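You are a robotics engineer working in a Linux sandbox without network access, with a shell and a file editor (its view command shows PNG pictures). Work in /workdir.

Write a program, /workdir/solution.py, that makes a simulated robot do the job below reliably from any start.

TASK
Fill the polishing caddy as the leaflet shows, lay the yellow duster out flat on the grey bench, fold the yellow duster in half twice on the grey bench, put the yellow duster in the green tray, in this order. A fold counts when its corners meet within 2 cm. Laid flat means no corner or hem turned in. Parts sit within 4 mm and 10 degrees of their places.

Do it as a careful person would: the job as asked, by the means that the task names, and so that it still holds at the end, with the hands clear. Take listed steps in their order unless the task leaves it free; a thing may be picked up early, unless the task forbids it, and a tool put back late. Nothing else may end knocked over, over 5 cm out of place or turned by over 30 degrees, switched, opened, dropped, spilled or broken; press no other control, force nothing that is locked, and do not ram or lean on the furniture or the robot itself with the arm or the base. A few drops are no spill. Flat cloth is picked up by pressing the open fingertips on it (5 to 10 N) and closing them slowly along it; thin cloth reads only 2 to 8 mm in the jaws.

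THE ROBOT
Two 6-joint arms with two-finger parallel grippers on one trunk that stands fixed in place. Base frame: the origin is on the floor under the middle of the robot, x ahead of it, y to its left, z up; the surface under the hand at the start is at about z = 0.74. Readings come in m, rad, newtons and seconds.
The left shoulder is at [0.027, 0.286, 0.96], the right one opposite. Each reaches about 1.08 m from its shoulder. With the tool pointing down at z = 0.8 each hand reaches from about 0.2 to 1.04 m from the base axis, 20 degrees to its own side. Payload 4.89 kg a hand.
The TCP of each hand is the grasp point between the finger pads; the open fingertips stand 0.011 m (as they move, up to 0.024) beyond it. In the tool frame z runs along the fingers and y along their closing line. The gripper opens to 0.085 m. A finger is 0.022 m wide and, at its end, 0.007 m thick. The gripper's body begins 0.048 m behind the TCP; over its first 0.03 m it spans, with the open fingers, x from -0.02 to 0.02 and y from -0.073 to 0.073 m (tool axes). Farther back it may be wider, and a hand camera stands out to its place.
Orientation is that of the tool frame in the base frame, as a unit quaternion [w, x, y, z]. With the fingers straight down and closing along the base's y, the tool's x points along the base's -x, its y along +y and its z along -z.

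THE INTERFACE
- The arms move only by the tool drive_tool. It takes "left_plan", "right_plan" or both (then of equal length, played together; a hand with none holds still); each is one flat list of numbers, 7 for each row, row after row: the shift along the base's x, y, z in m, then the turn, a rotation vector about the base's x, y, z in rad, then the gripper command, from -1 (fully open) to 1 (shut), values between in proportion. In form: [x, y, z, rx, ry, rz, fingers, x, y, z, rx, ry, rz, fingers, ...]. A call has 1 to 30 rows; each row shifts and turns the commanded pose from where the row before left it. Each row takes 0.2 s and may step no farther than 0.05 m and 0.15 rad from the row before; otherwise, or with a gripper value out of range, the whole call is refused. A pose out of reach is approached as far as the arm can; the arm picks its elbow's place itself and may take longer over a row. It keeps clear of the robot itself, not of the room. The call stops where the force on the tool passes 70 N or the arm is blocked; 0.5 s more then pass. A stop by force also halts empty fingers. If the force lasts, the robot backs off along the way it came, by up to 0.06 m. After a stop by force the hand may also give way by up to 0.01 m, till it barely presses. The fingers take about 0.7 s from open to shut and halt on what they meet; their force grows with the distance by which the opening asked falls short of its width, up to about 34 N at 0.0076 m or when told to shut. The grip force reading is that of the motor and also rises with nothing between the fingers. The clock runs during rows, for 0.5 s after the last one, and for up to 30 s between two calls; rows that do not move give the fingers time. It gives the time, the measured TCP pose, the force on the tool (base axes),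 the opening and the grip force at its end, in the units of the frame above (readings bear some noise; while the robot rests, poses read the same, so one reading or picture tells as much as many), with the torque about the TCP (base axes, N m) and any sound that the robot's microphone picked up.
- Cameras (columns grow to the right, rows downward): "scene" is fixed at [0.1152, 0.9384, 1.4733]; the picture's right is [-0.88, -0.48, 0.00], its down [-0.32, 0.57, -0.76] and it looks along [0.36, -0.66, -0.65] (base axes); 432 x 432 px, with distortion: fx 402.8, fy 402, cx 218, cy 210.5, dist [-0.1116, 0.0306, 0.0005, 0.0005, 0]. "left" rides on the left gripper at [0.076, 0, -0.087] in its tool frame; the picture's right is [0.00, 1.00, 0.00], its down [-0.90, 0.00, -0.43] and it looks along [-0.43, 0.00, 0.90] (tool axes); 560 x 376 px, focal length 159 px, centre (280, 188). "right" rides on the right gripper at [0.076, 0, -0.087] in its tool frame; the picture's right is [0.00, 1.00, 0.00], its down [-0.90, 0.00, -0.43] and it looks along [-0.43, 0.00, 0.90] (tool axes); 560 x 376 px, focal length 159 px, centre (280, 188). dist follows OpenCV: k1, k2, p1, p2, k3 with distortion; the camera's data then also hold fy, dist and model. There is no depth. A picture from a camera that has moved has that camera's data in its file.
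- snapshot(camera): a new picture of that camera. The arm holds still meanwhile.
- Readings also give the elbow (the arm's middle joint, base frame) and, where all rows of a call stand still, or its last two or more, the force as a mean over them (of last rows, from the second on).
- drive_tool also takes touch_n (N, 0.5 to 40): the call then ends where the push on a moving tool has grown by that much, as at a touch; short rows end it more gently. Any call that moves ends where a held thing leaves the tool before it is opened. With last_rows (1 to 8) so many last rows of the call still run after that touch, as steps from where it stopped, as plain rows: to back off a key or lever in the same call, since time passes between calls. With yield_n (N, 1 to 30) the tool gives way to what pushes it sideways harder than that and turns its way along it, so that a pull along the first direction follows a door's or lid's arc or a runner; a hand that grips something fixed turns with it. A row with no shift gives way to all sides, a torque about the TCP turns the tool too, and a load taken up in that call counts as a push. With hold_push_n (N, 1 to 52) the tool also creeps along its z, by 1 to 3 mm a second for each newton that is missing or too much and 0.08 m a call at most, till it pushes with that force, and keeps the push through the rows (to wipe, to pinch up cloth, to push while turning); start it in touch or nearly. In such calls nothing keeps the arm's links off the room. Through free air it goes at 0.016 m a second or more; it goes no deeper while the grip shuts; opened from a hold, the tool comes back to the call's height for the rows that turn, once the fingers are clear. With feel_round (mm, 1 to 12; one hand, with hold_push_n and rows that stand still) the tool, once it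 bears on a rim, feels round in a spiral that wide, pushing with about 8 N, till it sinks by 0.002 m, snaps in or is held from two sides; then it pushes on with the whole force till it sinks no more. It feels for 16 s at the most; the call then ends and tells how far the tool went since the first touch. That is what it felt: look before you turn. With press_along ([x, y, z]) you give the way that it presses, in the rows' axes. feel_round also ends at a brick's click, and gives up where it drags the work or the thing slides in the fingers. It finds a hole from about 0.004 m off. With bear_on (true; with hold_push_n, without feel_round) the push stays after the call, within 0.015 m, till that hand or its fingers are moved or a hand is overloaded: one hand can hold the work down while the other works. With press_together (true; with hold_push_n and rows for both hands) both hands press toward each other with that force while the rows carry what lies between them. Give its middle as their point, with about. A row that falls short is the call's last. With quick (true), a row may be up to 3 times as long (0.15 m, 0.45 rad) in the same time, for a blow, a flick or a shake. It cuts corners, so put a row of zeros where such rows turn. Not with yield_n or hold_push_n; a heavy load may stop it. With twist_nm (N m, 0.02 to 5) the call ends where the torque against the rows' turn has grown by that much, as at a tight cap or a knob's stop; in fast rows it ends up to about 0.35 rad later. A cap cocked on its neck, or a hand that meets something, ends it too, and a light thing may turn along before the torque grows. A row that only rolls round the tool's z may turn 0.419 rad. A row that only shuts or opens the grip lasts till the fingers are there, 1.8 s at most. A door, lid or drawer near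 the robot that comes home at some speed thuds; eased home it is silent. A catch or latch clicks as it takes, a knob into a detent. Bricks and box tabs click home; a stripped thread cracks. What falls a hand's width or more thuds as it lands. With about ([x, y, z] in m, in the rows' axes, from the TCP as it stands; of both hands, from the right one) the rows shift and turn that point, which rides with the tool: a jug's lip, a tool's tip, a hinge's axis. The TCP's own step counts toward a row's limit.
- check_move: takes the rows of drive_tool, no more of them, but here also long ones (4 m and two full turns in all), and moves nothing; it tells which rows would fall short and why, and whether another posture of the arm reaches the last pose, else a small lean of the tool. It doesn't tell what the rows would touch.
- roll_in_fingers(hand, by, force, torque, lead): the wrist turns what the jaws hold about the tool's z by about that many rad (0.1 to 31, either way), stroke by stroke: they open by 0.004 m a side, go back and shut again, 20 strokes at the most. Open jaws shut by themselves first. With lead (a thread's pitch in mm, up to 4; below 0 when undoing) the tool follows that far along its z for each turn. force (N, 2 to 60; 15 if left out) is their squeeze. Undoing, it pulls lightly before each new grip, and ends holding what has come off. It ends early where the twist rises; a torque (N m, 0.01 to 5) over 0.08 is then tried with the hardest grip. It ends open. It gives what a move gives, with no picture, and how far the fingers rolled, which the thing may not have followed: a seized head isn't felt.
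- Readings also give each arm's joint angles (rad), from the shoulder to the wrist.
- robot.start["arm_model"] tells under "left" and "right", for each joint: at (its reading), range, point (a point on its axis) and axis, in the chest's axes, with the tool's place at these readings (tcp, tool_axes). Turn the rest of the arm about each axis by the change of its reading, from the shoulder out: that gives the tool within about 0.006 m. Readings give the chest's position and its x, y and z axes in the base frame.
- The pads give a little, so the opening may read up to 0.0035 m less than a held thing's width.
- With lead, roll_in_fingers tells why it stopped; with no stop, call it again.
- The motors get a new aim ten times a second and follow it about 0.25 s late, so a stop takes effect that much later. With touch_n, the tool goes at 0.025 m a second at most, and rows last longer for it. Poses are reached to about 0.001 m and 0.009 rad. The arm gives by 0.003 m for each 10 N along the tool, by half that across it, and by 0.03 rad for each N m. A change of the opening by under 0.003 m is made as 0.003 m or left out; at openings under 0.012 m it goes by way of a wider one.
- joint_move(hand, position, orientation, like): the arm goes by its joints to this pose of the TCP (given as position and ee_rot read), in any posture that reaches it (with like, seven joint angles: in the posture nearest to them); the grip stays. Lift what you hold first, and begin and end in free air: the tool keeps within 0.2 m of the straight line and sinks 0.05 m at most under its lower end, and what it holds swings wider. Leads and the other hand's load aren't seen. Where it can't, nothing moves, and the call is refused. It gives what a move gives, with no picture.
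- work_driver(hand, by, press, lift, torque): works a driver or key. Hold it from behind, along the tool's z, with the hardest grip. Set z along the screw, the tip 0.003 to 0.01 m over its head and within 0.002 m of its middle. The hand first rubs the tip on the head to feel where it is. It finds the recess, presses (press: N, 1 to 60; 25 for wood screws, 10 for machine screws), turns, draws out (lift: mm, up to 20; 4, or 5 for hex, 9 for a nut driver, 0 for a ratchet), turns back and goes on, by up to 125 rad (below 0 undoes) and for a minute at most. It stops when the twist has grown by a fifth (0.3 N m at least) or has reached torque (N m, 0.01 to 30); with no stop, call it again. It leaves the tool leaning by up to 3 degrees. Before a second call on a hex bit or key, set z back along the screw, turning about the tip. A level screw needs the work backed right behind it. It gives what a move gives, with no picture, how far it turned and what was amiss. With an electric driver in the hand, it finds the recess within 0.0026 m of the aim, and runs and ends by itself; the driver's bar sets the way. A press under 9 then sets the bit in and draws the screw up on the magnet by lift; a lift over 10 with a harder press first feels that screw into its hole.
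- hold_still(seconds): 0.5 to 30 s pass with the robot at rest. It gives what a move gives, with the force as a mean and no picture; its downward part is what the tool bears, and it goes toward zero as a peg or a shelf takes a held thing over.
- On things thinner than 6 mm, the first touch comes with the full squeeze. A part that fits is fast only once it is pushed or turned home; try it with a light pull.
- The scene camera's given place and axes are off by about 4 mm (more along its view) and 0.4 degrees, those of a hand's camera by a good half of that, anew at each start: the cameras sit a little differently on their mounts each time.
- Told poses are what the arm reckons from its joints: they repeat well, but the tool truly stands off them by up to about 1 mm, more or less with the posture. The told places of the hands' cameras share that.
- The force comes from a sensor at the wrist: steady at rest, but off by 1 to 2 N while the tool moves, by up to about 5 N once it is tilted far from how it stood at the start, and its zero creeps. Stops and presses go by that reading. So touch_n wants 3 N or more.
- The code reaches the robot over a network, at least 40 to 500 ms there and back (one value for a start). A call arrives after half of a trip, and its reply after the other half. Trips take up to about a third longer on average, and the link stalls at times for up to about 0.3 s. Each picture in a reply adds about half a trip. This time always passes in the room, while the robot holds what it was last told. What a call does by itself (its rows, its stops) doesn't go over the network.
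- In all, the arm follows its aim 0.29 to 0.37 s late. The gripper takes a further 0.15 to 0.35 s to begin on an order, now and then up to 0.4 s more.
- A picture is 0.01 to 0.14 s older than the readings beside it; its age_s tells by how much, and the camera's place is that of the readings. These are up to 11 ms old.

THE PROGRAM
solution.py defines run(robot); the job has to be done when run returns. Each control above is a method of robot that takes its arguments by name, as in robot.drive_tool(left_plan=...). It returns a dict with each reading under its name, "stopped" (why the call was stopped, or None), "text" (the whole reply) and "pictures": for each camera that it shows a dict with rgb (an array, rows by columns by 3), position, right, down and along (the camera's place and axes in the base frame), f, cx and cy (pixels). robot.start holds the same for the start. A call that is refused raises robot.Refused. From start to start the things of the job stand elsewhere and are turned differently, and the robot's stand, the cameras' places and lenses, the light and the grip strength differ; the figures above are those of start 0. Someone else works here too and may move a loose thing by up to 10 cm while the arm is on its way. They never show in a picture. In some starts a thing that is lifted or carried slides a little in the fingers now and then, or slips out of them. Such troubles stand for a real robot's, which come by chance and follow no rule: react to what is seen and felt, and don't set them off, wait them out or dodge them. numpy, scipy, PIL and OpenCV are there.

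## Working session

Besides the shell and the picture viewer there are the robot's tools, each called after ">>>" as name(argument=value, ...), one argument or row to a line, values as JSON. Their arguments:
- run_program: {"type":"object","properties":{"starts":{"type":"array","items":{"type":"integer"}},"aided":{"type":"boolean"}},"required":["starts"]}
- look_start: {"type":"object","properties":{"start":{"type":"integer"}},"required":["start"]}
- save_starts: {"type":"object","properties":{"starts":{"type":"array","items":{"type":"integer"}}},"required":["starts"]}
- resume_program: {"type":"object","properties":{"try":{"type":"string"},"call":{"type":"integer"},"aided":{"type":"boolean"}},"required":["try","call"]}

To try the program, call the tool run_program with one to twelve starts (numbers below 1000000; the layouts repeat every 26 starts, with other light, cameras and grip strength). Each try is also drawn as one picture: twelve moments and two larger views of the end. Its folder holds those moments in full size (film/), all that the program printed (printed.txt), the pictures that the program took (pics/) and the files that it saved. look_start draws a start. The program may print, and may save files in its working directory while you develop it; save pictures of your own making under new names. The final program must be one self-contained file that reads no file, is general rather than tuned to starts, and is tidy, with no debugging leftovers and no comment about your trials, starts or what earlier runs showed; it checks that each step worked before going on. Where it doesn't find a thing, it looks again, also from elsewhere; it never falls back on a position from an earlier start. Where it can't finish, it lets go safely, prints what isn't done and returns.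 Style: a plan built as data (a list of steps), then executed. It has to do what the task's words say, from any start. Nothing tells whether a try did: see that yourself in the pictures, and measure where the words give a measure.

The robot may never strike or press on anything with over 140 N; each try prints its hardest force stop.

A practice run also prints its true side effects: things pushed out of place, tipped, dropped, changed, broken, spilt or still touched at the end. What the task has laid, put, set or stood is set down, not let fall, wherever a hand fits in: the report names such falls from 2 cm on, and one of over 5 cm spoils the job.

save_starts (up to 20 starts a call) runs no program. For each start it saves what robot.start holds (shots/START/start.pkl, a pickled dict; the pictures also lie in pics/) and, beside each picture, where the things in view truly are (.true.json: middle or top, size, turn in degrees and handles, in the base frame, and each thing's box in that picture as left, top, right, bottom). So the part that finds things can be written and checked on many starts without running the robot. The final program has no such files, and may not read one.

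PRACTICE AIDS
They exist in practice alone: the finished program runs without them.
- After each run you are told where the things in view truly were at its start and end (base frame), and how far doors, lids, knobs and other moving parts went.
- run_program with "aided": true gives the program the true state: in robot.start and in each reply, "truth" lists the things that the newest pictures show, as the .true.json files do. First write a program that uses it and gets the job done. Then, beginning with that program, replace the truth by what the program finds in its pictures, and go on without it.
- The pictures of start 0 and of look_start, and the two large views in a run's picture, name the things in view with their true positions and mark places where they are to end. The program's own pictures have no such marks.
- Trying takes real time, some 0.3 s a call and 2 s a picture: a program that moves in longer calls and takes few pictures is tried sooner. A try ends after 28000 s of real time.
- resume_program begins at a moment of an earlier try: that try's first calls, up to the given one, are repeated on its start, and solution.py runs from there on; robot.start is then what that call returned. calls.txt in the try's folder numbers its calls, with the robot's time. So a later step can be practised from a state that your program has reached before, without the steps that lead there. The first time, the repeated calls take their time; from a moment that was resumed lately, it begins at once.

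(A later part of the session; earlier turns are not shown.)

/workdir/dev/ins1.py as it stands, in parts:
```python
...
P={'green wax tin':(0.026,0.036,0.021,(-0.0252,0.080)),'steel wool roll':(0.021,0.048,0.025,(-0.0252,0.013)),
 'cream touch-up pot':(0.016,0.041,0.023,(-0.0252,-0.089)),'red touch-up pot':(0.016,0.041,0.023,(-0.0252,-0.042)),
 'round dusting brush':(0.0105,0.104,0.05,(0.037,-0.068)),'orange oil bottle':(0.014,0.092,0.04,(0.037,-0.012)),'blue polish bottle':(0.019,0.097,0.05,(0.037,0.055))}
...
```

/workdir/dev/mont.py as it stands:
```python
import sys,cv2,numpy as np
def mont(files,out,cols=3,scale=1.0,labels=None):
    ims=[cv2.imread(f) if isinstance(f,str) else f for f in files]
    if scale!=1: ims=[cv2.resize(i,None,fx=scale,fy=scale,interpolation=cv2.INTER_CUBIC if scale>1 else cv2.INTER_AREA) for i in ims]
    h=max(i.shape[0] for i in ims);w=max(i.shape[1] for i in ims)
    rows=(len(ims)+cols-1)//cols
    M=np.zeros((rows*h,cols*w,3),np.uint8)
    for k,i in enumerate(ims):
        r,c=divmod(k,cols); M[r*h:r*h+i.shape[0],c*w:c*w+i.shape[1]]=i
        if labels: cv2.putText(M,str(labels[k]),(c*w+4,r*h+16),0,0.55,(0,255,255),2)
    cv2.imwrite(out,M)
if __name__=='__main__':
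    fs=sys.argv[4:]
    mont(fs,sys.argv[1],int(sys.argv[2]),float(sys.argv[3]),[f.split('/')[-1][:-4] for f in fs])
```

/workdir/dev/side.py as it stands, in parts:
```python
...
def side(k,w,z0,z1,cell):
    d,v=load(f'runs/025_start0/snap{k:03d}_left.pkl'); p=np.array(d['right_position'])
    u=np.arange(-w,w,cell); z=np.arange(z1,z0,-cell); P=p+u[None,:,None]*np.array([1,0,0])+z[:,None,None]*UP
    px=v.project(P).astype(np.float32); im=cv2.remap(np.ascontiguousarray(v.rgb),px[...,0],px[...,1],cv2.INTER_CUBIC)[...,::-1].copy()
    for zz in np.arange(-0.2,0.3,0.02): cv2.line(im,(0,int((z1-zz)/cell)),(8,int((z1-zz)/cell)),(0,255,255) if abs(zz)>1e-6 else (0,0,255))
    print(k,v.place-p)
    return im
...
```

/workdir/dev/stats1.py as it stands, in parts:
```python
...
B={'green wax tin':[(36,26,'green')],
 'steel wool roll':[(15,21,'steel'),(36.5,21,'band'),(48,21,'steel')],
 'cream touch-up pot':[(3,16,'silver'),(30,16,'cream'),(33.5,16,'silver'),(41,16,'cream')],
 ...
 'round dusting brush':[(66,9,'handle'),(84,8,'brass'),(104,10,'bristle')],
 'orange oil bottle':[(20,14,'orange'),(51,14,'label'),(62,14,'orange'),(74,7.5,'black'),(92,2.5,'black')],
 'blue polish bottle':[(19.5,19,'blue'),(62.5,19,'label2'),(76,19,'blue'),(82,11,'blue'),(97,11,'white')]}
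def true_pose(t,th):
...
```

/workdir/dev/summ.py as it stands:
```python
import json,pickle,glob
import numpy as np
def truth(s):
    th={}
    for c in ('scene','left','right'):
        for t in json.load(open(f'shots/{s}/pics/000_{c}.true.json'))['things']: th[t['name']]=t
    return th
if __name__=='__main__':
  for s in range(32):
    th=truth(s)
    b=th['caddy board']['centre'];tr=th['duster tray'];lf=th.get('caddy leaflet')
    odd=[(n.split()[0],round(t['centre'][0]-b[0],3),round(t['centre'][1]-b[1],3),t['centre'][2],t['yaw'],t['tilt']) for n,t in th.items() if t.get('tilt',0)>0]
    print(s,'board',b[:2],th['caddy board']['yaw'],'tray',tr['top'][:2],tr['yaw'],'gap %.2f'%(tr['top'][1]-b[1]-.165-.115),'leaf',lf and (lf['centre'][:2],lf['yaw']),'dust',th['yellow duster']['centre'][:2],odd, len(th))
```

View /workdir/view/a.png

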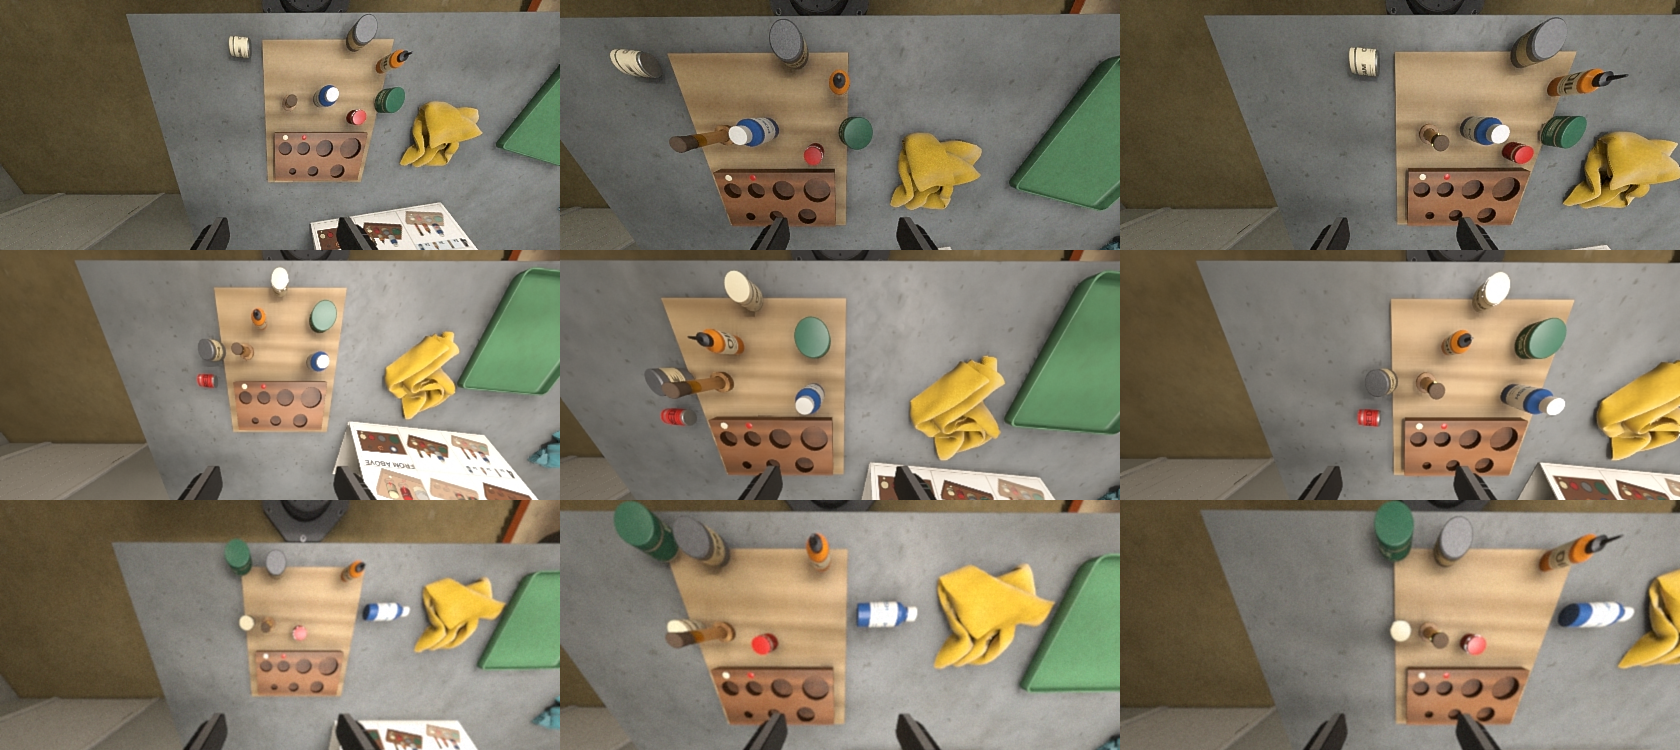

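```bash
cd /workdir; cat > src/p0_core.py <<'E'
"""Fills the polishing caddy, then lays the duster flat, folds it twice and puts it in the tray."""
import itertools
import math

import cv2
import numpy as np
from scipy import ndimage, optimize
from scipy.spatial.transform import Rotation

DOWN = np.array([[-1.0, 0, 0], [0, 1, 0], [0, 0, -1]])
UP = np.array([0.0, 0, 1])
FULL_GAP = 0.085
HANDS = ("left", "right")
CAMERA = np.array([0.076, 0, -0.087])
CLEAR_ROWS = 203

BENCH_Z = 0.74
BOARD_Z = 0.749
CADDY_Z = 0.773
POCKET_Z = 0.755
BOARD_SIZE = (0.33, 0.28)
CADDY_SIZE = (0.128, 0.232)

# Each paint is one or more boxes of log(red / green), log(green / blue) and log(brightness), the bench being zero.
PAINTS = {
    "bench": [(-0.03, 0.04, -0.02, 0.05, -0.35, 0.2)],
    "board": [(0.1, 0.25, 0.13, 0.36, -0.15, 0.7)],
    "caddy": [(0.27, 0.65, 0.12, 0.6, -1.6, 0.55)],
    "floor": [(0.05, 0.25, 0.25, 0.7, -1.0, 0.0)],
    "duster": [(0.08, 0.3, 0.5, 2.0, -0.9, 0.9)],
    "green": [(-0.7, -0.1, 0.03, 0.45, -1.4, 0.5)],
    "steel": [(-0.02, 0.04, -0.06, 0.0, -0.8, 0.35), (0.0, 0.18, -0.03, 0.25, -0.9, -0.35)],
    "paper": [(0.04, 0.12, 0.14, 0.35, 0.1, 0.7), (0.1, 0.24, 0.22, 0.45, -0.6, 0.1)],
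    "cream": [(-0.02, 0.08, 0.0, 0.16, 0.5, 1.2), (0.05, 0.14, 0.1, 0.24, -0.2, 0.5)],
    "red": [(0.65, 2.0, -0.05, 0.3, -0.7, 0.9), (0.3, 0.7, -0.05, 0.08, 0.3, 0.9)],
    "metal": [(-0.03, 0.2, -0.03, 0.25, -1.2, 0.0)],
    "handle": [(0.3, 0.42, 0.45, 0.65, -0.4, 0.6)],
    "brass": [(0.3, 0.5, 0.8, 2.0, -0.7, 0.5)],
    "bristle": [(0.15, 0.24, 0.11, 0.22, -0.4, 0.05), (0.12, 0.3, 0.12, 0.32, -1.0, -0.4)],
    "orange": [(0.38, 0.75, 0.55, 1.8, -0.4, 0.9)],
    "black": [(-0.05, 0.25, -0.05, 0.2, -2.5, -0.4)],
    "blue": [(-0.8, -0.1, -0.7, -0.17, -1.3, 0.7)],
    "white": [(-0.06, 0.06, -0.1, 0.1, 0.4, 1.2), (0.0, 0.14, 0.0, 0.18, -0.2, 0.4)],
}


class Trouble(Exception):
    """A step cannot be finished."""


def unit(v):
    v = np.asarray(v, float)
    return v / max(np.linalg.norm(v), 1e-12)


def turn(axis, angle):
    return Rotation.from_rotvec(unit(axis) * angle).as_matrix()


def at(xy, z):
    return np.array([xy[0], xy[1], z], float)


def heading(angle):
    return np.stack([np.cos(angle), np.sin(angle)], -1)


def bearing(v):
    return math.atan2(v[1], v[0])


def wrap(angle, period=2 * math.pi):
    return (angle + period / 2) % period - period / 2


def upright_to(axis):
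    """The shortest turn that takes the vertical to this axis."""
    return turn(np.cross(UP, axis) + [1e-9, 0, 0], math.acos(np.clip(axis[2], -1, 1)))


def tool(yaw=0.0, pitch=0.0):
    """Fingers down, turned by yaw; a positive pitch swings the fingertips away from the camera's side."""
    return turn(UP, yaw) @ turn([0, 1, 0], -pitch) @ DOWN


def tip_reach(gap):
    """How far the fingertips stand beyond the TCP at this opening."""
    sine = min(gap, FULL_GAP) / 2 / 0.0573 - 0.093
    return 0.011 + 0.0573 * (math.sqrt(1 - sine * sine) - 0.761)


class Grid:
    """A map of a part of the bench: rows run along x, columns along y."""

    def __init__(self, low, high, cell):
        self.low, self.cell = np.array(low, float), cell
        self.shape = tuple(int(round(n)) + 1 for n in (np.array(high) - self.low) / cell)
        self.xy = self.low + np.moveaxis(np.indices(self.shape), 0, -1) * cell

    def points(self, z):
        return np.dstack([self.xy, np.full(self.shape, z)])

    def place(self, row_column):
        return self.low + np.asarray(row_column) * self.cell

    def index(self, xy):
        return (np.asarray(xy)[..., :2] - self.low) / self.cell


class Box:
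    """A level rectangle."""

    def __init__(self, centre, yaw, size):
        self.centre, self.yaw, self.size = np.array(centre[:2], float), yaw, np.array(size, float)
        self.axes = np.array([heading(yaw), heading(yaw + math.pi / 2)])

    def place(self, local):
        return self.centre + np.asarray(local) @ self.axes

    def local(self, points):
        return (np.asarray(points)[..., :2] - self.centre) @ self.axes.T

    def outside(self, points):
        """How far the points lie beyond the edge; negative within."""
        return (np.abs(self.local(points)) - self.size / 2).max(-1)

    def corners(self):
        return self.place(np.array([[1, 1], [-1, 1], [-1, -1], [1, -1]]) * self.size / 2)


class View:
    """One picture of a hand's camera."""

    def __init__(self, data):
        self.rgb = np.asarray(data["rgb"])
        self.place = np.array(data["position"], float)
        self.axes = np.array([data["right"], data["down"], data["along"]], float)
        self.focal = float(data["f"])
        self.centre = np.array([data["cx"], data["cy"]], float) - 0.5
        self.pixels = np.dstack(np.indices(self.rgb.shape[:2])[::-1])
        self.colour = self.rgb.astype(np.float32) / self.grey().astype(np.float32)
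        red, green, blue = np.moveaxis(np.log(self.colour + 0.03), 2, 0)
        self.tone = np.dstack([red - green, green - blue, np.maximum(np.maximum(red, green), blue)])
        self.matches = {}

    def grey(self):
        """The colour of the bench in this picture."""
        x = self.on_plane(self.pixels[:CLEAR_ROWS:3, ::3], BENCH_Z)[..., 0]
        seen = self.rgb[:CLEAR_ROWS:3, ::3].astype(float)
        on_bench = (x > 0.45) & (x < 0.9)
        seen = seen[on_bench] if on_bench.sum() > 300 else seen.reshape(-1, 3)
        grey = np.array([140.0, 138, 132])
        for reach in (0.25, 0.15, 0.08):
            ratio = seen / grey
            near = (np.ptp(ratio, axis=1) < reach * ratio.max(1)) & (ratio.max(1) > 0.4) & (seen.max(1) < 235)
            if near.sum() > 10:
                grey = np.median(seen[near], axis=0)
        return grey

    def match(self, paint):
        """How well each pixel fits a paint, from 0 to 1."""
        if paint not in self.matches:
            fits = []
            for box in np.array(PAINTS[paint], np.float32):
                miss = np.maximum(box[::2] - self.tone, self.tone - box[1::2]).clip(0) / np.float32([0.04, 0.04, 0.12])
                fits.append(np.exp(-0.5 * (miss ** 2).sum(-1)))
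            self.matches[paint] = np.max(fits, axis=0)
        return self.matches[paint]

    def project(self, points):
        q = (np.asarray(points, float) - self.place) @ self.axes.T
        return q[..., :2] / np.maximum(q[..., 2:], 1e-4) * self.focal + self.centre

    def rays(self, pixels):
        n = (np.asarray(pixels, float) - self.centre) / self.focal
        return np.concatenate([n, np.ones_like(n[..., :1])], -1) @ self.axes

    def on_plane(self, pixels, z):
        d = self.rays(pixels)
        return self.place + d * ((z - self.place[2]) / np.minimum(d[..., 2:], -1e-6))

    def sample(self, image, points):
        """The image at a two-dimensional array of points; zero where they are out of sight."""
        px = self.project(points).astype(np.float32)
        return cv2.remap(image, px[..., 0], px[..., 1], cv2.INTER_LINEAR)


class Arms:
    """Moves the hands along paths of poses and keeps the newest readings."""

    def __init__(self, robot):
        self.robot = robot
        self.state = robot.start
        self.asked = {h: 0.0 if self.gap(h) < 0.012 else self.gap(h) for h in HANDS}

    def place(self, hand):
        return np.array(self.state[hand + "_position"], float)

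    def axes(self, hand):
        w, x, y, z = self.state[hand + "_ee_rot"]
        return Rotation.from_quat([x, y, z, w]).as_matrix()

    def gap(self, hand):
        return self.state[hand + "_finger_gap"]

    def force(self, hand):
        return np.array(self.state[hand + "_wrist_force"], float)

    def look(self, camera):
        return View(self.robot.snapshot(camera=camera)["pictures"][camera])

    def rows(self, paths, step, spin):
        """Rows that take each hand through its waypoints (place, axes, opening; None keeps it), in step."""
        now = {h: (self.place(h), self.axes(h), self.asked[h]) for h in paths}
        rows = {h: [] for h in paths}
        for waypoints in zip(*paths.values()):
            legs = {}
            for h, waypoint in zip(paths, waypoints):
                goal = [old if new is None else new for old, new in zip(now[h], (*waypoint, None, None))]
                legs[h] = (np.asarray(goal[0]) - now[h][0], Rotation.from_matrix(goal[1] @ now[h][1].T).as_rotvec())
                now[h] = (np.asarray(goal[0], float), goal[1], goal[2])
            n = max(1, *(math.ceil(max(np.linalg.norm(s) / step, np.linalg.norm(r) / spin)) for s, r in legs.values()))
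            for h, (shift, rotation) in legs.items():
                grip = float(np.clip(1 - 2 * now[h][2] / FULL_GAP, -1, 1))
                rows[h] += [[*map(float, shift / n), *map(float, rotation / n), grip]] * n
        return rows

    def follow(self, paths, step=0.048, spin=0.145, **options):
        """Drives the paths; False where the robot stopped on the way."""
        rows = self.rows(paths, step, spin)
        for first in range(0, len(next(iter(rows.values()))), 30):
            part = {h: r[first:first + 30] for h, r in rows.items()}
            self.state = self.robot.drive_tool(**{h + "_plan": sum(r, []) for h, r in part.items()}, **options)
            for h, r in part.items():
                self.asked[h] = (1 - r[-1][6]) * FULL_GAP / 2
            if self.state["stopped"]:
                return False
        return True

    def go(self, hand, *waypoints, **options):
        return self.follow({hand: waypoints}, **options)
E
cat > src/p1_sight.py <<'E'


def find_box(grid, weight, size, yaws):
    """The rectangle of this size that covers most weight, and the mean weight under it."""
    best = None
    span = np.array(size) / grid.cell
    middle = (np.array(grid.shape[::-1]) - 1) / 2
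    for yaw in yaws:
        spin = cv2.getRotationMatrix2D(tuple(middle), -math.degrees(yaw), 1.0)
        turned = cv2.warpAffine(weight.astype(np.float32), spin, grid.shape[::-1])
        mean = cv2.blur(turned, tuple(int(n) | 1 for n in span[::-1]), borderType=cv2.BORDER_CONSTANT)
        _, most, _, spot = cv2.minMaxLoc(cv2.GaussianBlur(mean, (0, 0), 1.0))
        if best is None or most > best[1]:
            best = Box(grid.place((cv2.invertAffineTransform(spin) @ [*spot, 1])[::-1]), yaw, size), most
    return best


def find_circle(view, guess, rims, reach):
    """The centre of level circles (radius, z) on one axis near a guess, and the share of their edge that was seen."""
    ring = heading(np.arange(48) * math.pi / 24)
    shade = np.sqrt(view.colour)

    def slopes(centres, radii, z):
        xy = centres[:, None, None] + ring[:, None] * radii[:, None]
        points = np.concatenate([xy, np.full_like(xy[..., :1], z)], -1).reshape(len(centres), -1, 3)
        seen = view.sample(shade, points).reshape(len(centres), len(ring), len(radii), 3)
        return np.linalg.norm(seen[:, :, 4:] - seen[:, :, :-4], axis=-1)

    pixel = (view.place[2] - rims[0][1]) / view.focal
    centres = Grid(guess[:2] - reach, guess[:2] + reach, pixel / 2).xy.reshape(-1, 2)
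    votes = sum(np.sqrt(slopes(centres, r + np.arange(-2, 3) * pixel / 2.5, z)).sum((1, 2)) for r, z in rims)
    centre = centres[np.argmax(votes)]
    steps = np.arange(-9, 10) * pixel / 3
    for _ in range(3):
        misses = []
        for r, z in rims:
            slope = slopes(centre[None], r + steps, z)[0]
            peak = np.maximum(slope - 0.7 * slope.max(1, keepdims=True), 1e-9)
            misses.append(peak @ steps[2:-2] / peak.sum(1))
        fit = optimize.least_squares(
            lambda p: (np.array(misses) - ring @ p[:2] - p[2:, None]).ravel() / pixel, np.zeros(2 + len(rims)),
            loss="cauchy", f_scale=0.25, x_scale=pixel)
        centre = centre + fit.x[:2]
    return centre, np.mean(np.abs(fit.fun) < 0.4)


class Part:
    """A round part: painted bands (top, radius, paint) from the foot up, in mm, and how it is gripped and seen."""

    def __init__(self, name, bands, foot, pocket, grip, rims):
        self.name = name
        self.height = bands[-1][0] / 1000
        self.radius = max(r for _, r, _ in bands) / 1000
        self.pocket = np.array(pocket[:2]) / 1000
        self.bore = pocket[2] / 1000
        self.grip = grip / 1000
        self.rims = np.array(rims) / 1000
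        self.paints = sorted({foot, *(paint for _, _, paint in bands)})
        self.coarse, self.fine = (self.surface(bands, foot, spacing) for spacing in (9, 3))

    def surface(self, bands, foot, spacing):
        """Patches of the surface about the part's middle: places, outward areas and paints."""
        strips = [((0, 0), (bands[0][1], 0), foot)]
        for (low, _, _), (high, r, paint), (_, above, _) in zip([(0, 0, "")] + bands, bands, bands[1:] + [(0, 0, "")]):
            strips.append(((r, low), (r, high), paint))
            if above < r:
                strips.append(((r, high), (above, high), paint))
        places, areas, paints = [], [], []
        for start, end, paint in strips:
            along = np.subtract(end, start)
            rings = math.ceil(np.linalg.norm(along) / spacing)
            for r, z in start + np.outer((np.arange(rings) + 0.5) / rings, along):
                count = max(4, round(2 * math.pi * r / spacing))
                for out in heading((np.arange(count) + z) * 2 * math.pi / count):
                    places.append(at(out * r, z) / 1000 - UP * self.height / 2)
                    areas.append(at(out * along[1], -along[0]) * 2e-6 * math.pi * r / count / rings)
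                    paints.append(self.paints.index(paint))
        return np.array(places), np.array(areas), np.array(paints)

    def support(self, view, signs, centres, axis, patches):
        """For each centre: the signs of the part's paints summed over its outline, and that outline's area in pixels."""
        places, areas, paints = patches
        spin = upright_to(axis)
        q = ((centres - view.place) @ view.axes.T)[:, None] + places @ spin.T @ view.axes.T
        depth = np.maximum(q[..., 2], 0.02)
        size = np.maximum(-(q * (areas @ spin.T @ view.axes.T)).sum(-1), 0) * view.focal ** 2 / depth ** 3
        px = (q[..., :2] / depth[..., None] * view.focal + view.centre).astype(np.float32)
        rows = view.rgb.shape[0]
        seen = cv2.remap(signs, px[..., 0], px[..., 1].clip(0, rows - 1) + np.float32(paints * rows), cv2.INTER_LINEAR)
        return (seen * size).sum(1), size.sum(1)


class Pose:
    """Where a part is: its middle and the direction of its top."""

    def __init__(self, part, centre, axis=UP, fit=1.0):
        self.part, self.centre, self.axis, self.fit = part, np.array(centre, float), unit(axis), fit

    def along(self, height):
        return self.centre + self.axis * (height - self.part.height / 2)

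    def points(self):
        return self.centre + self.part.coarse[0] @ upright_to(self.axis).T


TIN = Part("wax tin", [(36, 26, "green")], "metal", (-25, 80, 26.9), 21, [(26, 35)])
WOOL = Part("steel wool", [(15, 21, "steel"), (36.5, 21, "paper"), (48, 21, "steel")], "steel",
            (-25, 13, 21.9), 25, [(21, 47)])
CREAM = Part("cream pot", [(3, 16, "metal"), (30, 16, "cream"), (33.5, 16, "metal"), (41, 16, "cream")], "metal",
             (-25, -89, 16.8), 23, [(16, 40)])
RED = Part("red pot", [(3, 16, "metal"), (30, 16, "red"), (33.5, 16, "metal"), (41, 16, "red")], "metal",
           (-25, -42, 16.8), 23, [(16, 40)])
BRUSH = Part("brush", [(66, 9, "handle"), (84, 8.5, "brass"), (104, 9.5, "bristle")], "handle",
             (37, -68, 9.8), 45, [(9.5, 103)])
OIL = Part("oil bottle", [(20, 14, "orange"), (51, 14, "white"), (62, 14, "orange"), (74, 7.5, "black"),
                          (92, 2.5, "black")], "orange", (37, -12, 14.8), 40, [(14, 60), (7.5, 72)])
POLISH = Part("polish bottle", [(19.5, 19, "blue"), (62.5, 19, "white"), (76, 19, "blue"), (82, 11, "blue"),
                                (97, 11, "white")], "blue", (37, 55, 19.8), 50, [(19, 71), (11, 96)])
PLAINEST_FIRST = (POLISH, OIL, TIN, RED, CREAM, WOOL, BRUSH)


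class Layout:
    """The board, the caddy and the parts, as last seen."""

    def __init__(self):
        self.board = self.caddy = None
        self.poses = {}

    def find_board(self, view):
        grid = Grid(view.place[:2] - 0.45, view.place[:2] + 0.45, 0.002)
        wood = np.maximum(view.match("board"), view.match("caddy")) - view.match("bench") - view.match("floor") / 2
        wood[CLEAR_ROWS + 20:] = 0
        box, fit = find_box(grid, view.sample(wood, grid.points(BOARD_Z)), BOARD_SIZE, np.radians(np.arange(-20, 21)))
        if fit > 0.5:
            self.board = box
        return fit > 0.5

    def find_caddy(self, view):
        grid = Grid(self.board.centre - 0.32, self.board.centre + 0.32, 0.0015)
        brown = view.sample(view.match("caddy") * 1.3 - 0.3 - view.match("board") / 2, grid.points(CADDY_Z))
        rough, _ = find_box(grid, brown, CADDY_SIZE, np.radians(np.arange(-60, 61, 6)))
        box, fit = find_box(grid, brown, CADDY_SIZE, rough.yaw + np.radians(np.arange(-4, 4.1, 0.5)))
        if fit > 0.2:
            self.caddy = box
        return fit > 0.2

    def ground(self, points):
        """The height of what a part would stand on."""
        return np.select([self.caddy.outside(points) < 0, self.board.outside(points) < 0.01], [CADDY_Z, BOARD_Z], BENCH_Z)

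    def signs(self, view, part, others):
        """For each paint of the part, stacked: +1 where a pixel shows it, -1 where it shows what lies behind."""
        behind = np.maximum(view.match("duster"), 0.25)
        caddy = np.minimum(*(self.caddy.outside(view.on_plane(view.pixels, z)) for z in (CADDY_Z, BOARD_Z)))
        board = self.board.outside(view.on_plane(view.pixels, BOARD_Z))
        for paint, where in (("caddy", caddy < 0.004), ("bristle", caddy < 0.004), ("board", board < 0.004),
                             ("bench", board > -0.004), ("floor", board > 0.02)):
            behind = np.maximum(behind, view.match(paint) * where)
        clear = np.zeros(behind.shape, np.uint8)
        clear[1:CLEAR_ROWS] = 1
        for pose in others:
            cv2.fillConvexPoly(clear, cv2.convexHull(view.project(pose.points()).clip(-999, 999).astype(np.int32)), 0)
        return np.vstack([(view.match(paint) - behind) * clear for paint in part.paints]).astype(np.float32)

    def search(self, part, views, others):
        """The pose of a part that best fits the views, standing or lying, anywhere on or about the board."""
        signs = [self.signs(view, part, others) for view in views]
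        xy = Grid(self.board.centre - (0.23, 0.4), self.board.centre + (0.2, 0.36), 0.006).xy.reshape(-1, 2)
        found = []
        for axis in [UP] + [at(way, 0) for way in heading(np.arange(12) * math.pi / 6)]:
            centres = np.c_[xy, self.ground(xy) + (part.height / 2 if axis[2] else part.radius)]
            sums = sum(part.support(v, s, centres, axis, part.coarse)[0] for v, s in zip(views, signs))
            found.append((sums.max() * (1.3 if axis[2] else 1), Pose(part, centres[np.argmax(sums)], axis)))
        found.sort(key=lambda entry: -entry[0])
        return max((self.settle(pose, views, signs) for _, pose in found[:4]), key=lambda entry: entry[0])[1]

    @staticmethod
    def settle(pose, views, signs, slack=(0.02, 0.02, 0.008, 0.4, 0.4)):
        """Shifts and tilts a pose until it fits best; gives its score and the new pose."""
        part, spin = pose.part, upright_to(pose.axis)

        def moved(p):
            p = p * (0.004, 0.004, 0.004, 0.1, 0.1)
            return pose.centre + p[:3], unit(spin @ [p[3], p[4], 1]), (p ** 2 / np.square(slack)).sum()

        def tally(p):
            centre, axis, _ = moved(p)
            return np.sum([part.support(v, s, centre[None], axis, part.fine) for v, s in zip(views, signs)], axis=0)[:, 0]

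        area = tally(np.zeros(5))[1]
        best = optimize.minimize(lambda p: 0.05 * moved(p)[2] - tally(p)[0] / area, np.zeros(5), method="Nelder-Mead",
                                 options=dict(initial_simplex=np.vstack([np.zeros(5), np.eye(5)]), xatol=0.03, fatol=1e-3))
        score, seen = tally(best.x)
        return -best.fun * area, Pose(part, *moved(best.x)[:2], score / seen)
E
cat > dev/t_find.py <<'E'
import sys,time,pickle,glob; sys.path.insert(0,'/workdir/dev')
exec(open('/workdir/src/p0_core.py').read()+open('/workdir/src/p1_sight.py').read())
from mont import mont
TN={TIN:'green wax tin',WOOL:'steel wool roll',CREAM:'cream touch-up pot',RED:'red touch-up pot',BRUSH:'round dusting brush',OIL:'orange oil bottle',POLISH:'blue polish bottle'}
def load(f):
    d=pickle.load(open(f,'rb')); cam=f.split('_')[-1][:-4]; return d,View(d['pictures'][cam])
def T(d): return {t['name']:t for t in d['truth']}
if __name__=='__main__':
  for s in map(int,sys.argv[1:]):
    D=[load(f'runs/024_start{s}/snap{k:03d}_right.pkl') for k in (1,2,3)]; th=T(D[0][0]); V=[v for d,v in D]
    L=Layout(); t0=time.time(); print(s,L.find_board(V[0]),L.find_caddy(V[0]),((L.board.centre-th['caddy board']['centre'][:2])*1000).round(),round(L.board.yaw,3),((L.caddy.centre-th['polishing caddy']['centre'][:2])*1000).round(),round(L.caddy.yaw,3))
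    got=[]
    for p in PLAINEST_FIRST:
        q=L.search(p,V,got); got.append(q); t=th[TN[p]]
        print(f'   {p.name:14s}',((q.centre-t['centre'])*1000).round(),'tilt',round(math.degrees(math.acos(q.axis[2]))),t['tilt'],'fit %.2f'%q.fit,q.axis.round(2) if t['tilt'] else '')
    print('   t %.1f'%(time.time()-t0))
E
(python dev/t_find.py 2 3 6 12 > /tmp/a.txt & python dev/t_find.py 17 22 5 23 > /tmp/b.txt; wait); cat /tmp/a.txt /tmp/b.txt
```

```text
2 True True [6. 2.] 0.0 [5. 0.] 0.0
   polish bottle  [6. 3. 1.] tilt 0 0 fit 0.37 
   oil bottle     [  68. -128.    0.] tilt 0 0 fit 0.00 
   wax tin        [ 6.  6. -4.] tilt 0 16 fit 0.61 [0.01 0.   1.  ]
   red pot        [6. 3. 1.] tilt 3 0 fit 0.40 
   cream pot      [ 6.  1. -1.] tilt 90 90 fit 0.58 [-0.04 -1.   -0.01]
   steel wool     [ 5.  2. -1.] tilt 2 0 fit 0.26 
   brush          [ 6.  4. -0.] tilt 2 0 fit 0.25 
   t 39.3
3 True True [-2. -2.] 0.0 [-4. -2.] 0.0
   polish bottle  [-1.  0. -2.] tilt 0 0 fit 0.29 
   oil bottle     [-1. -0. -5.] tilt 1 0 fit 0.14 
   wax tin        [-2. -0. -2.] tilt 2 0 fit 0.67 
   red pot        [-2. -0. -3.] tilt 3 0 fit 0.46 
   cream pot      [-2. -1. -2.] tilt 3 0 fit 0.40 
   steel wool     [-1. -1. -2.] tilt 89 90 fit 0.35 [-0.04  1.    0.01]
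   brush          [-1. -0. -4.] tilt 0 0 fit 0.22 
   t 38.9
6 True True [-4.  4.] 0.0 [-6.  2.] 0.0
   polish bottle  [-3.  4. -0.] tilt 90 90 fit 0.63 [-0.01  1.   -0.01]
   oil bottle     [-4.  4.  1.] tilt 91 90 fit 0.45 [-0.01 -1.   -0.02]
   wax tin        [-3.  3. -0.] tilt 3 0 fit 0.55 
   red pot        [-4.  3.  1.] tilt 1 0 fit 0.48 
   cream pot      [-1.  5. -0.] tilt 9 0 fit 0.20 
   steel wool     [-5.  2. -1.] tilt 1 0 fit 0.22 
   brush          [-4.  4.  0.] tilt 1 0 fit 0.26 
   t 36.7
12 True True [3. 1.] 0.0 [ 0. -1.] 0.0
   polish bottle  [ 2.  2. -0.] tilt 90 90 fit 0.64 [-0.02  1.   -0.01]
   oil bottle     [ 357. -501.  -40.] tilt 88 0 fit 0.01 
   wax tin        [ 1. -0. -3.] tilt 10 18 fit 0.68 [-0.17  0.06  0.98]
   red pot        [2. 1. 0.] tilt 2 0 fit 0.44 
   cream pot      [-0. -0.  2.] tilt 3 0 fit 0.35 
   steel wool     [ 1.  1. -1.] tilt 0 0 fit 0.27 
   brush          [ 1.  1. -2.] tilt 2 0 fit 0.17 
   t 34.6
17 True True [ 3. -2.] 0.0 [ 2. -4.] 0.0
   polish bottle  [ 2. -2.  3.] tilt 0 0 fit 0.35 
   oil bottle     [ 1. -3. -1.] tilt 1 0 fit 0.11 
   wax tin        [ 2. -1.  2.] tilt 3 0 fit 0.55 
   red pot        [ 1. -3.  2.] tilt 89 90 fit 0.51 [-0.04 -1.    0.02]
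   cream pot      [-0. -2.  3.] tilt 7 0 fit 0.34 
   steel wool     [  1. -10.  -3.] tilt 5 19 fit 0.10 [ 0.05 -0.08  1.  ]
   brush          [ 2. -2.  1.] tilt 1 0 fit 0.17 
   t 38.7
22 True True [-0.  1.] 0.0 [-3.  2.] 0.0
   polish bottle  [-1.  3. -0.] tilt 91 90 fit 0.66 [ 0.02  1.   -0.01]
   oil bottle     [ 0.  1. -1.] tilt 1 0 fit 0.10 
   wax tin        [-4.  3. -3.] tilt 5 20 fit 0.65 [-0.08 -0.01  1.  ]
   red pot        [0. 1. 1.] tilt 91 90 fit 0.56 [-0.01 -1.   -0.01]
   cream pot      [-1.  4.  2.] tilt 6 0 fit 0.35 
   steel wool     [-2.  1. -0.] tilt 2 0 fit 0.37 
   brush          [0. 3. 2.] tilt 1 0 fit 0.28 
   t 39.1
5 True True [0. 4.] 0.0 [-1.  3.] 0.0
   polish bottle  [-1.  5.  1.] tilt 1 0 fit 0.38 
   oil bottle     [-125. -106.  -42.] tilt 105 0 fit 0.13 
   wax tin        [-1.  5.  0.] tilt 4 0 fit 0.54 
   red pot        [-1.  4. -0.] tilt 0 0 fit 0.47 
   cream pot      [ 9.  7. -1.] tilt 92 90 fit 0.06 [-0.88 -0.48 -0.03]
   steel wool     [-1.  4.  0.] tilt 1 0 fit 0.24 
   brush          [-1.  5. -1.] tilt 1 0 fit 0.25 
   t 38.0
23 True True [ 1. -3.] 0.0 [ 1. -3.] 0.0
   polish bottle  [ 1. -2.  3.] tilt 0 0 fit 0.47 
   oil bottle     [ 0. -3.  1.] tilt 92 90 fit 0.33 [ 0.04  1.   -0.04]
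   wax tin        [-2.  1. -4.] tilt 3 16 fit 0.66 [0.04 0.04 1.  ]
   red pot        [ 0. -2.  2.] tilt 2 0 fit 0.50 
   cream pot      [ 2. -1.  3.] tilt 4 0 fit 0.32 
   steel wool     [-0. -2.  0.] tilt 1 0 fit 0.47 
   brush          [ 1. -1.  2.] tilt 1 0 fit 0.26 
   t 36.0
```

```bash
cd /workdir; cat > dev/t_sign.py <<'E'
import sys; sys.path.insert(0,'/workdir/dev')
from t_find import *
ims=[]
for s,k,p in ((2,3,OIL),(12,2,OIL),(5,2,OIL),(5,3,CREAM),(17,3,WOOL),(12,3,BRUSH)):
    D=[load(f'runs/024_start{s}/snap{j:03d}_right.pkl') for j in (1,k)]; th=T(D[0][0]); v=D[1][1]
    L=Layout(); L.find_board(D[0][1]); L.find_caddy(D[0][1]); sg=L.signs(v,p,[]).reshape(-1,376,560)
    c=v.project(np.array(th[TN[p]]['centre'])).astype(int); y0=max(0,c[1]-30); sl=np.s_[y0:y0+60,c[0]-40:c[0]+40]
    row=[v.rgb[sl][...,::-1]]+[np.dstack([(-x[sl]).clip(0)*255,x[sl].clip(0)*255,0*x[sl]]).astype(np.uint8) for x in sg]
    ims+=(row+[row[0]*0]*3)[:4]; print(p.paints)
mont(ims,'view/a.png',4,3)
E
python dev/t_sign.py
```

```text
['black', 'orange', 'white']
['black', 'orange', 'white']
['black', 'orange', 'white']
['cream', 'metal']
['paper', 'steel']
['brass', 'bristle', 'handle']
```

View /workdir/view/a.png

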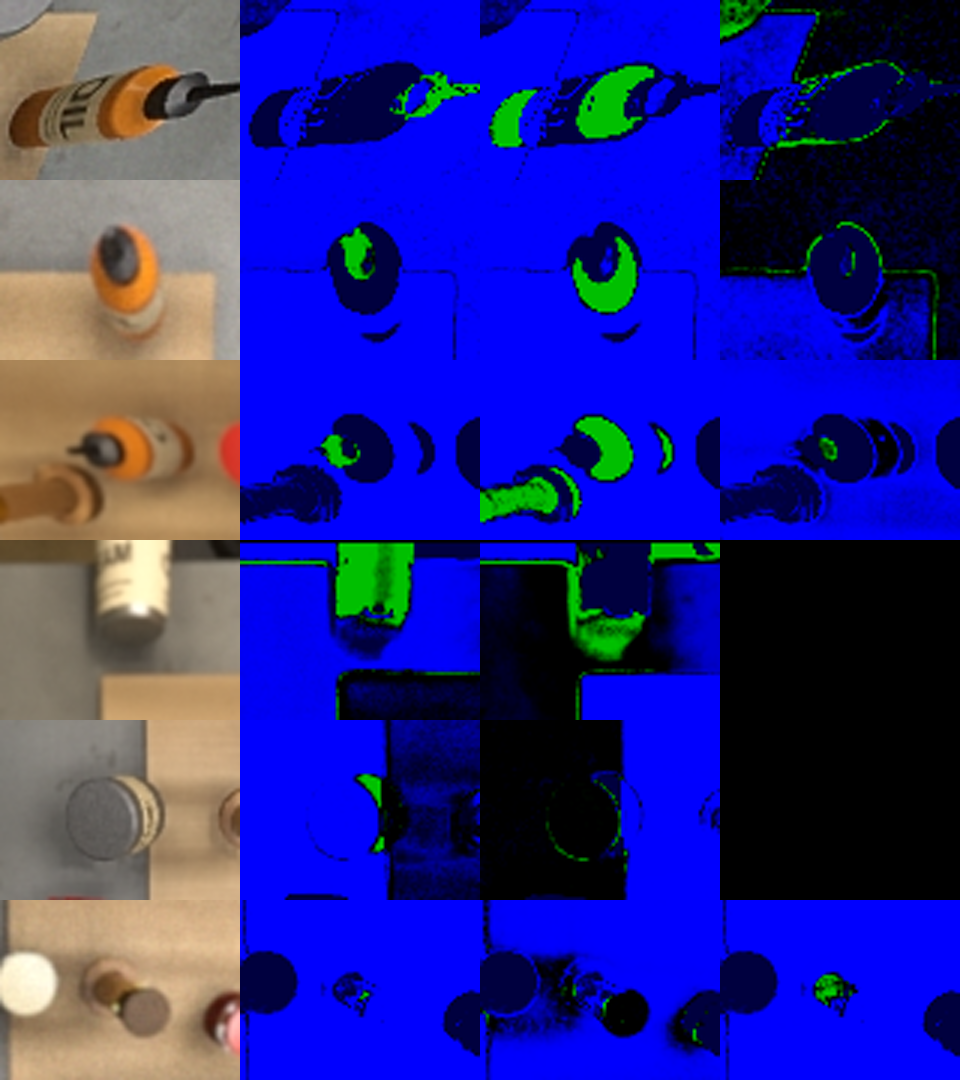

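```bash
cd /workdir; python - <<'E'
s=open('src/p1_sight.py').read()
a=s.index('    def signs(self'); b=s.index('    @staticmethod\n    def settle')
s=s[:a]+'''    def background(self, view):
        """How well each pixel fits what lies behind the parts there."""
        if view.behind is None:
            caddy = np.minimum(*(self.caddy.outside(view.on_plane(view.pixels, z)) for z in (CADDY_Z, BOARD_Z)))
            board = self.board.outside(view.on_plane(view.pixels, BOARD_Z))
            fits = [np.maximum(view.match("duster"), 0.25), view.match("floor") * (board > 0.025),
                    np.maximum(view.match("caddy"), view.match("bristle")) * (caddy < 0.004)]
            for paint, where, spread in (("board", board < 0.004, (0.05, 0.07, 0.2)),
                                         ("bench", board > -0.004, (0.035, 0.03, 0.17))):
                share = ((view.match(paint) > 0.6) & where).astype(np.float32)[..., None]
                sums = cv2.blur(np.dstack([view.tone * share, share]), (41, 41))
                miss = (cv2.blur(view.tone, (2, 2)) - sums[..., :3] / (sums[..., 3:] + 1e-4)) / spread
                fits.append(where * (sums[..., 3] > 0.02) / (1 + 0.3 * (miss ** 2).sum(-1) ** 2))
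            view.behind = np.max(fits, axis=0)
        return view.behind

    def signs(self, view, part, others):
        """For each paint of the part, stacked: up to 1 where a pixel shows it, down to -1 where it shows background."""
        clear = np.zeros(view.rgb.shape[:2], np.uint8)
        clear[1:CLEAR_ROWS] = 1
        for pose in others:
            cv2.fillConvexPoly(clear, cv2.convexHull(view.project(pose.points()).clip(-999, 999).astype(np.int32)), 0)
        behind = self.background(view)
        return np.vstack([(view.match(p) * (1 - 0.15 * behind) - behind) * clear for p in part.paints]).astype(np.float32)

    def search(self, part, views, others):
        """The pose of a part that best fits the views, standing or lying, anywhere on or about the board."""
        signs = [self.signs(view, part, others) for view in views]
        xy = Grid(self.board.centre - (0.23, 0.4), self.board.centre + (0.2, 0.36), 0.005).xy.reshape(-1, 2)
        found = []
        for axes, height in (([UP], part.height / 2), (np.c_[heading(np.arange(12) * math.pi / 6), np.zeros(12)], part.radius)):
            centres = np.c_[xy, self.ground(xy) + height]
            hints = []
            for view, sign in zip(views, signs):
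                shown = sign[:, :].reshape(-1, *view.rgb.shape[:2])[part.paints.index(part.mark)].clip(0)
                blur = 0.6 * max(part.radius, part.height / 3) * view.focal / (view.place[2] - BENCH_Z)
                hints.append(view.sample(cv2.GaussianBlur(shown, (0, 0), blur), centres[None])[0])
            centres = centres[np.argsort(-np.sqrt(hints).sum(0))[:3000 if len(axes) == 1 else 700]]
            for axis in axes:
                sums = sum(part.support(v, s, centres, axis, part.coarse)[0] for v, s in zip(views, signs))
                found.append((sums.max() * (1.3 if axis[2] else 1), Pose(part, centres[np.argmax(sums)], axis)))
        found.sort(key=lambda entry: -entry[0])
        return max((self.settle(pose, views, signs) for _, pose in found[:3]), key=lambda entry: entry[0])[1]

'''+s[b:]
s=s.replace("sign[:, :].reshape(-1, *view.rgb.shape[:2])[part.paints.index(part.mark)].clip(0)","sign.reshape(-1, *view.rgb.shape[:2]).clip(0)[part.marks].max(0)")
s=s.replace("        self.coarse, self.fine = (self.surface(bands, foot, spacing) for spacing in (9, 3))","        self.marks = [k for k, paint in enumerate(self.paints) if paint not in (\"metal\", \"white\", \"black\")]\n        self.coarse, self.fine = (self.surface(bands, foot, spacing) for spacing in (9, 3.5))")
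open('src/p1_sight.py','w').write(s)
s=open('src/p0_core.py').read()
s=s.replace("        self.matches = {}\n","        self.matches, self.behind = {}, None\n")
s=s.replace('(0.05, 0.14, 0.1, 0.24, -0.2, 0.5)]','(0.05, 0.2, 0.1, 0.35, -0.3, 0.5)]')
s=s.replace('(0.0, 0.14, 0.0, 0.18, -0.2, 0.4)]','(0.0, 0.22, 0.0, 0.36, -0.5, 0.4)]')
s=s.replace('"black": [(-0.05, 0.25, -0.05, 0.2, -2.5, -0.4)]','"black": [(-0.05, 0.25, -0.05, 0.2, -2.5, -0.4), (-0.03, 0.1, -0.05, 0.06, -0.4, 0.1)]')
open('src/p0_core.py','w').write(s)
E
(python dev/t_find.py 2 3 6 12 > /tmp/a.txt & python dev/t_find.py 17 22 5 23 > /tmp/b.txt; wait); paste /tmp/a.txt /tmp/b.txt | expand -t 80
```

```text
2 True True [6. 2.] 0.0 [5. 0.] 0.0                                             17 True True [ 3. -2.] 0.0 [ 2. -4.] 0.0
   polish bottle  [6. 3. 1.] tilt 1 0 fit 0.45                                     polish bottle  [ 2. -1.  2.] tilt 1 0 fit 0.40 
   oil bottle     [ 6.  2. -1.] tilt 1 0 fit 0.42                                  oil bottle     [ 2. -2. -1.] tilt 1 0 fit 0.35 
   wax tin        [ 6.  7. -5.] tilt 2 16 fit 0.60 [0.03 0.02 1.  ]                wax tin        [ 2. -1.  2.] tilt 3 0 fit 0.54 
   red pot        [7. 3. 0.] tilt 5 0 fit 0.41                                     red pot        [ 1. -2.  2.] tilt 90 90 fit 0.55 [-0.03 -1.   -0.  ]
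   cream pot      [ 7.  3. -0.] tilt 90 90 fit 0.59 [-0.07 -1.    0.  ]            cream pot      [ 3. -2.  3.] tilt 3 0 fit 0.49 
   steel wool     [ 7.  1. -1.] tilt 7 0 fit 0.30                                  steel wool     [ 1. -5. -2.] tilt 15 19 fit 0.20 [ 0.08 -0.25  0.96]
   brush          [ 7.  3. -0.] tilt 0 0 fit 0.40                                  brush          [ 2. -1.  2.] tilt 1 0 fit 0.30 
   t 6.0                                                                           t 6.7
3 True True [-2. -2.] 0.0 [-4. -2.] 0.0                                         22 True True [-0.  1.] 0.0 [-3.  2.] 0.0
   polish bottle  [-0.  1. -2.] tilt 1 0 fit 0.41                                  polish bottle  [-1.  3. -1.] tilt 90 90 fit 0.63 [ 0.02  1.   -0.  ]
   oil bottle     [-1. -0. -4.] tilt 0 0 fit 0.36                                  oil bottle     [ 0.  2. -1.] tilt 0 0 fit 0.34 
   wax tin        [-1.  0. -1.] tilt 1 0 fit 0.64                                  wax tin        [-2.  2.  2.] tilt 6 20 fit 0.62 [-0.11 -0.    0.99]
   red pot        [-1.  0. -3.] tilt 2 0 fit 0.45                                  red pot        [-0.  2.  2.] tilt 92 90 fit 0.57 [ 0.01 -1.   -0.04]
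   cream pot      [-2.  1.  0.] tilt 5 0 fit 0.51                                  cream pot      [-0.  2.  3.] tilt 5 0 fit 0.59 
   steel wool     [-1. -3. -2.] tilt 92 90 fit 0.47 [-0.02  1.   -0.04]            steel wool     [-1.  1.  0.] tilt 4 0 fit 0.42 
   brush          [-1.  1. -3.] tilt 2 0 fit 0.37                                  brush          [1. 3. 2.] tilt 1 0 fit 0.41 
   t 6.1                                                                           t 5.7
6 True True [-4.  4.] 0.0 [-6.  2.] 0.0                                         5 True True [0. 4.] 0.0 [-1.  3.] 0.0
   polish bottle  [-3.  4. -0.] tilt 90 90 fit 0.61 [-0.01  1.   -0.  ]            polish bottle  [-0.  3.  2.] tilt 2 0 fit 0.44 
   oil bottle     [-3.  4.  1.] tilt 91 90 fit 0.47 [ 0.02 -1.   -0.02]            oil bottle     [-0.  4. -2.] tilt 1 0 fit 0.30 
   wax tin        [-3.  4. -1.] tilt 1 0 fit 0.54                                  wax tin        [-0.  5.  1.] tilt 3 0 fit 0.53 
   red pot        [-3.  3.  1.] tilt 0 0 fit 0.48                                  red pot        [-0.  3.  0.] tilt 4 0 fit 0.47 
   cream pot      [0. 3. 1.] tilt 11 0 fit 0.55                                    cream pot      [4. 5. 0.] tilt 94 90 fit 0.47 [-1.   -0.01 -0.07]
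   steel wool     [-4.  3. -0.] tilt 2 0 fit 0.24                                  steel wool     [ 1.  3. -1.] tilt 6 0 fit 0.28 
   brush          [-3.  3.  1.] tilt 1 0 fit 0.41                                  brush          [-0.  5. -1.] tilt 1 0 fit 0.41 
   t 6.1                                                                           t 5.7
12 True True [3. 1.] 0.0 [ 0. -1.] 0.0                                          23 True True [ 1. -3.] 0.0 [ 1. -3.] 0.0
   polish bottle  [ 3.  2. -0.] tilt 90 90 fit 0.61 [-0.01  1.   -0.  ]            polish bottle  [ 2. -1.  3.] tilt 2 0 fit 0.52 
   oil bottle     [ 3.  1. -1.] tilt 1 0 fit 0.33                                  oil bottle     [ 0. -3.  3.] tilt 88 90 fit 0.37 [0.03 1.   0.03]
   wax tin        [ 1. -1. -4.] tilt 7 18 fit 0.65 [-0.09  0.07  0.99]             wax tin        [-2.  1. -4.] tilt 1 16 fit 0.64 [0.01 0.01 1.  ]
   red pot        [ 3.  1. -1.] tilt 4 0 fit 0.45                                  red pot        [ 1. -2.  1.] tilt 1 0 fit 0.50 
   cream pot      [ 1. -0.  2.] tilt 4 0 fit 0.47                                  cream pot      [ 2. -1.  3.] tilt 2 0 fit 0.54 
   steel wool     [ 2.  0. -2.] tilt 1 0 fit 0.24                                  steel wool     [ 1. -2.  1.] tilt 3 0 fit 0.53 
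   brush          [2. 3. 0.] tilt 3 0 fit 0.30                                     brush          [ 1. -1.  2.] tilt 0 0 fit 0.41 
   t 5.8                                                                           t 5.9
```

```bash
cd /workdir; cat > dev/t_held.py <<'E'
import sys; sys.path.insert(0,'/workdir/dev')
from t_find import *
from summ import truth
ims=[load(f'runs/025_start7/snap{k:03d}_right.pkl')[1].rgb[130:330,180:380,::-1] for k in range(2,15,2)]
mont(ims,'view/a.png',7)
def clearance(p,R,gap,pts):
    q=(pts-p)@R; q[:,1]=np.abs(q[:,1])
    B=np.array([(-0.011,0.011,gap/2+0.013,-0.025,tip_reach(gap)),(-0.015,0.015,gap/2+0.033,-0.06,-0.024),(-0.02,0.02,0.072,-0.095,-0.06),(-0.057,0.04,0.04,-0.25,-0.08),(0.04,0.1,0.025,-0.13,-0.082)])
    d=np.stack([np.maximum(B[:,0]-q[:,:1],q[:,:1]-B[:,1]),q[:,1:2]-B[:,2],np.maximum(B[:,3]-q[:,2:],q[:,2:]-B[:,4])],-1)
    return (np.linalg.norm(d.clip(0),axis=-1)+d.max(-1).clip(None,0)).min()
for s in range(26):
    th=truth(s); P={p:Pose(p,th[n]['centre'],UP if th[n]['tilt']<45 else [0,1,0]) for p,n in TN.items() if n in th}
    cad=Box(th['polishing caddy']['centre'],0,CADDY_SIZE); cp=Grid(cad.centre-cad.size/2,cad.centre+cad.size/2,0.008).points(CADDY_Z).reshape(-1,3); out=[]
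    for p in (WOOL,TIN,CREAM,RED,BRUSH,OIL,POLISH):
        if p not in P: out.append('?'); continue
        pts=np.vstack([cp]+[q.points() for k,q in P.items() if k is not p]); g=2*p.radius+0.014
        c=[clearance(P[p].along(p.grip)+UP*tip_reach(2*p.radius),tool(y),g,pts) for y in np.arange(-3.1,3.1,0.13)]
        out.append(round(max(c)*1000)); P[p]=Pose(p,at(cad.place(p.pocket),POCKET_Z+p.height/2))
    print(s,out,end='; ')
E
python dev/t_held.py
```

```text
0 [33, 22, 11, 19, 41, 28, 96]; 1 [28, 27, 24, 53, 27, 64, 61]; 2 [43, 28, 81, 20, 43, 92, 70]; 3 [65, 58, 23, 34, 34, 58, 76]; 4 [48, 20, 47, 18, 44, 124, 115]; 5 [35, 34, 94, 31, 42, 78, 72]; 6 [58, 37, 29, 24, 59, 117, 94]; 7 [40, 27, 23, 24, 49, 25, 79]; 8 [38, 40, 27, 33, 59, 28, 139]; 9 [13, 30, 58, 34, 59, 82, 58]; 10 [28, 72, 24, 15, 52, 22, 61]; 11 [44, 37, 32, 49, 39, 96, 40]; 12 [38, 80, 22, 20, 59, 77, 116]; 13 [67, 62, 14, 24, 59, 79, 38]; 14 [38, 32, 23, 49, 56, 57, 59]; 15 [29, 85, 41, 24, 16, 51, 44]; 16 [38, 43, 23, 45, 34, 51, 53]; 17 [23, 33, 38, 53, 44, 93, 43]; 18 [30, 32, 56, 18, 59, 51, 49]; Traceback (most recent call last):
  File "/workdir/dev/t_held.py", line 13, in <module>
    cad=Box(th['polishing caddy']['centre'],0,CADDY_SIZE); cp=Grid(cad.centre-cad.size/2,cad.centre+cad.size/2,0.008).points(CADDY_Z).reshape(-1,3); out=[]
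            ~~^^^^^^^^^^^^^^^^^^^
KeyError: 'polishing caddy'
```

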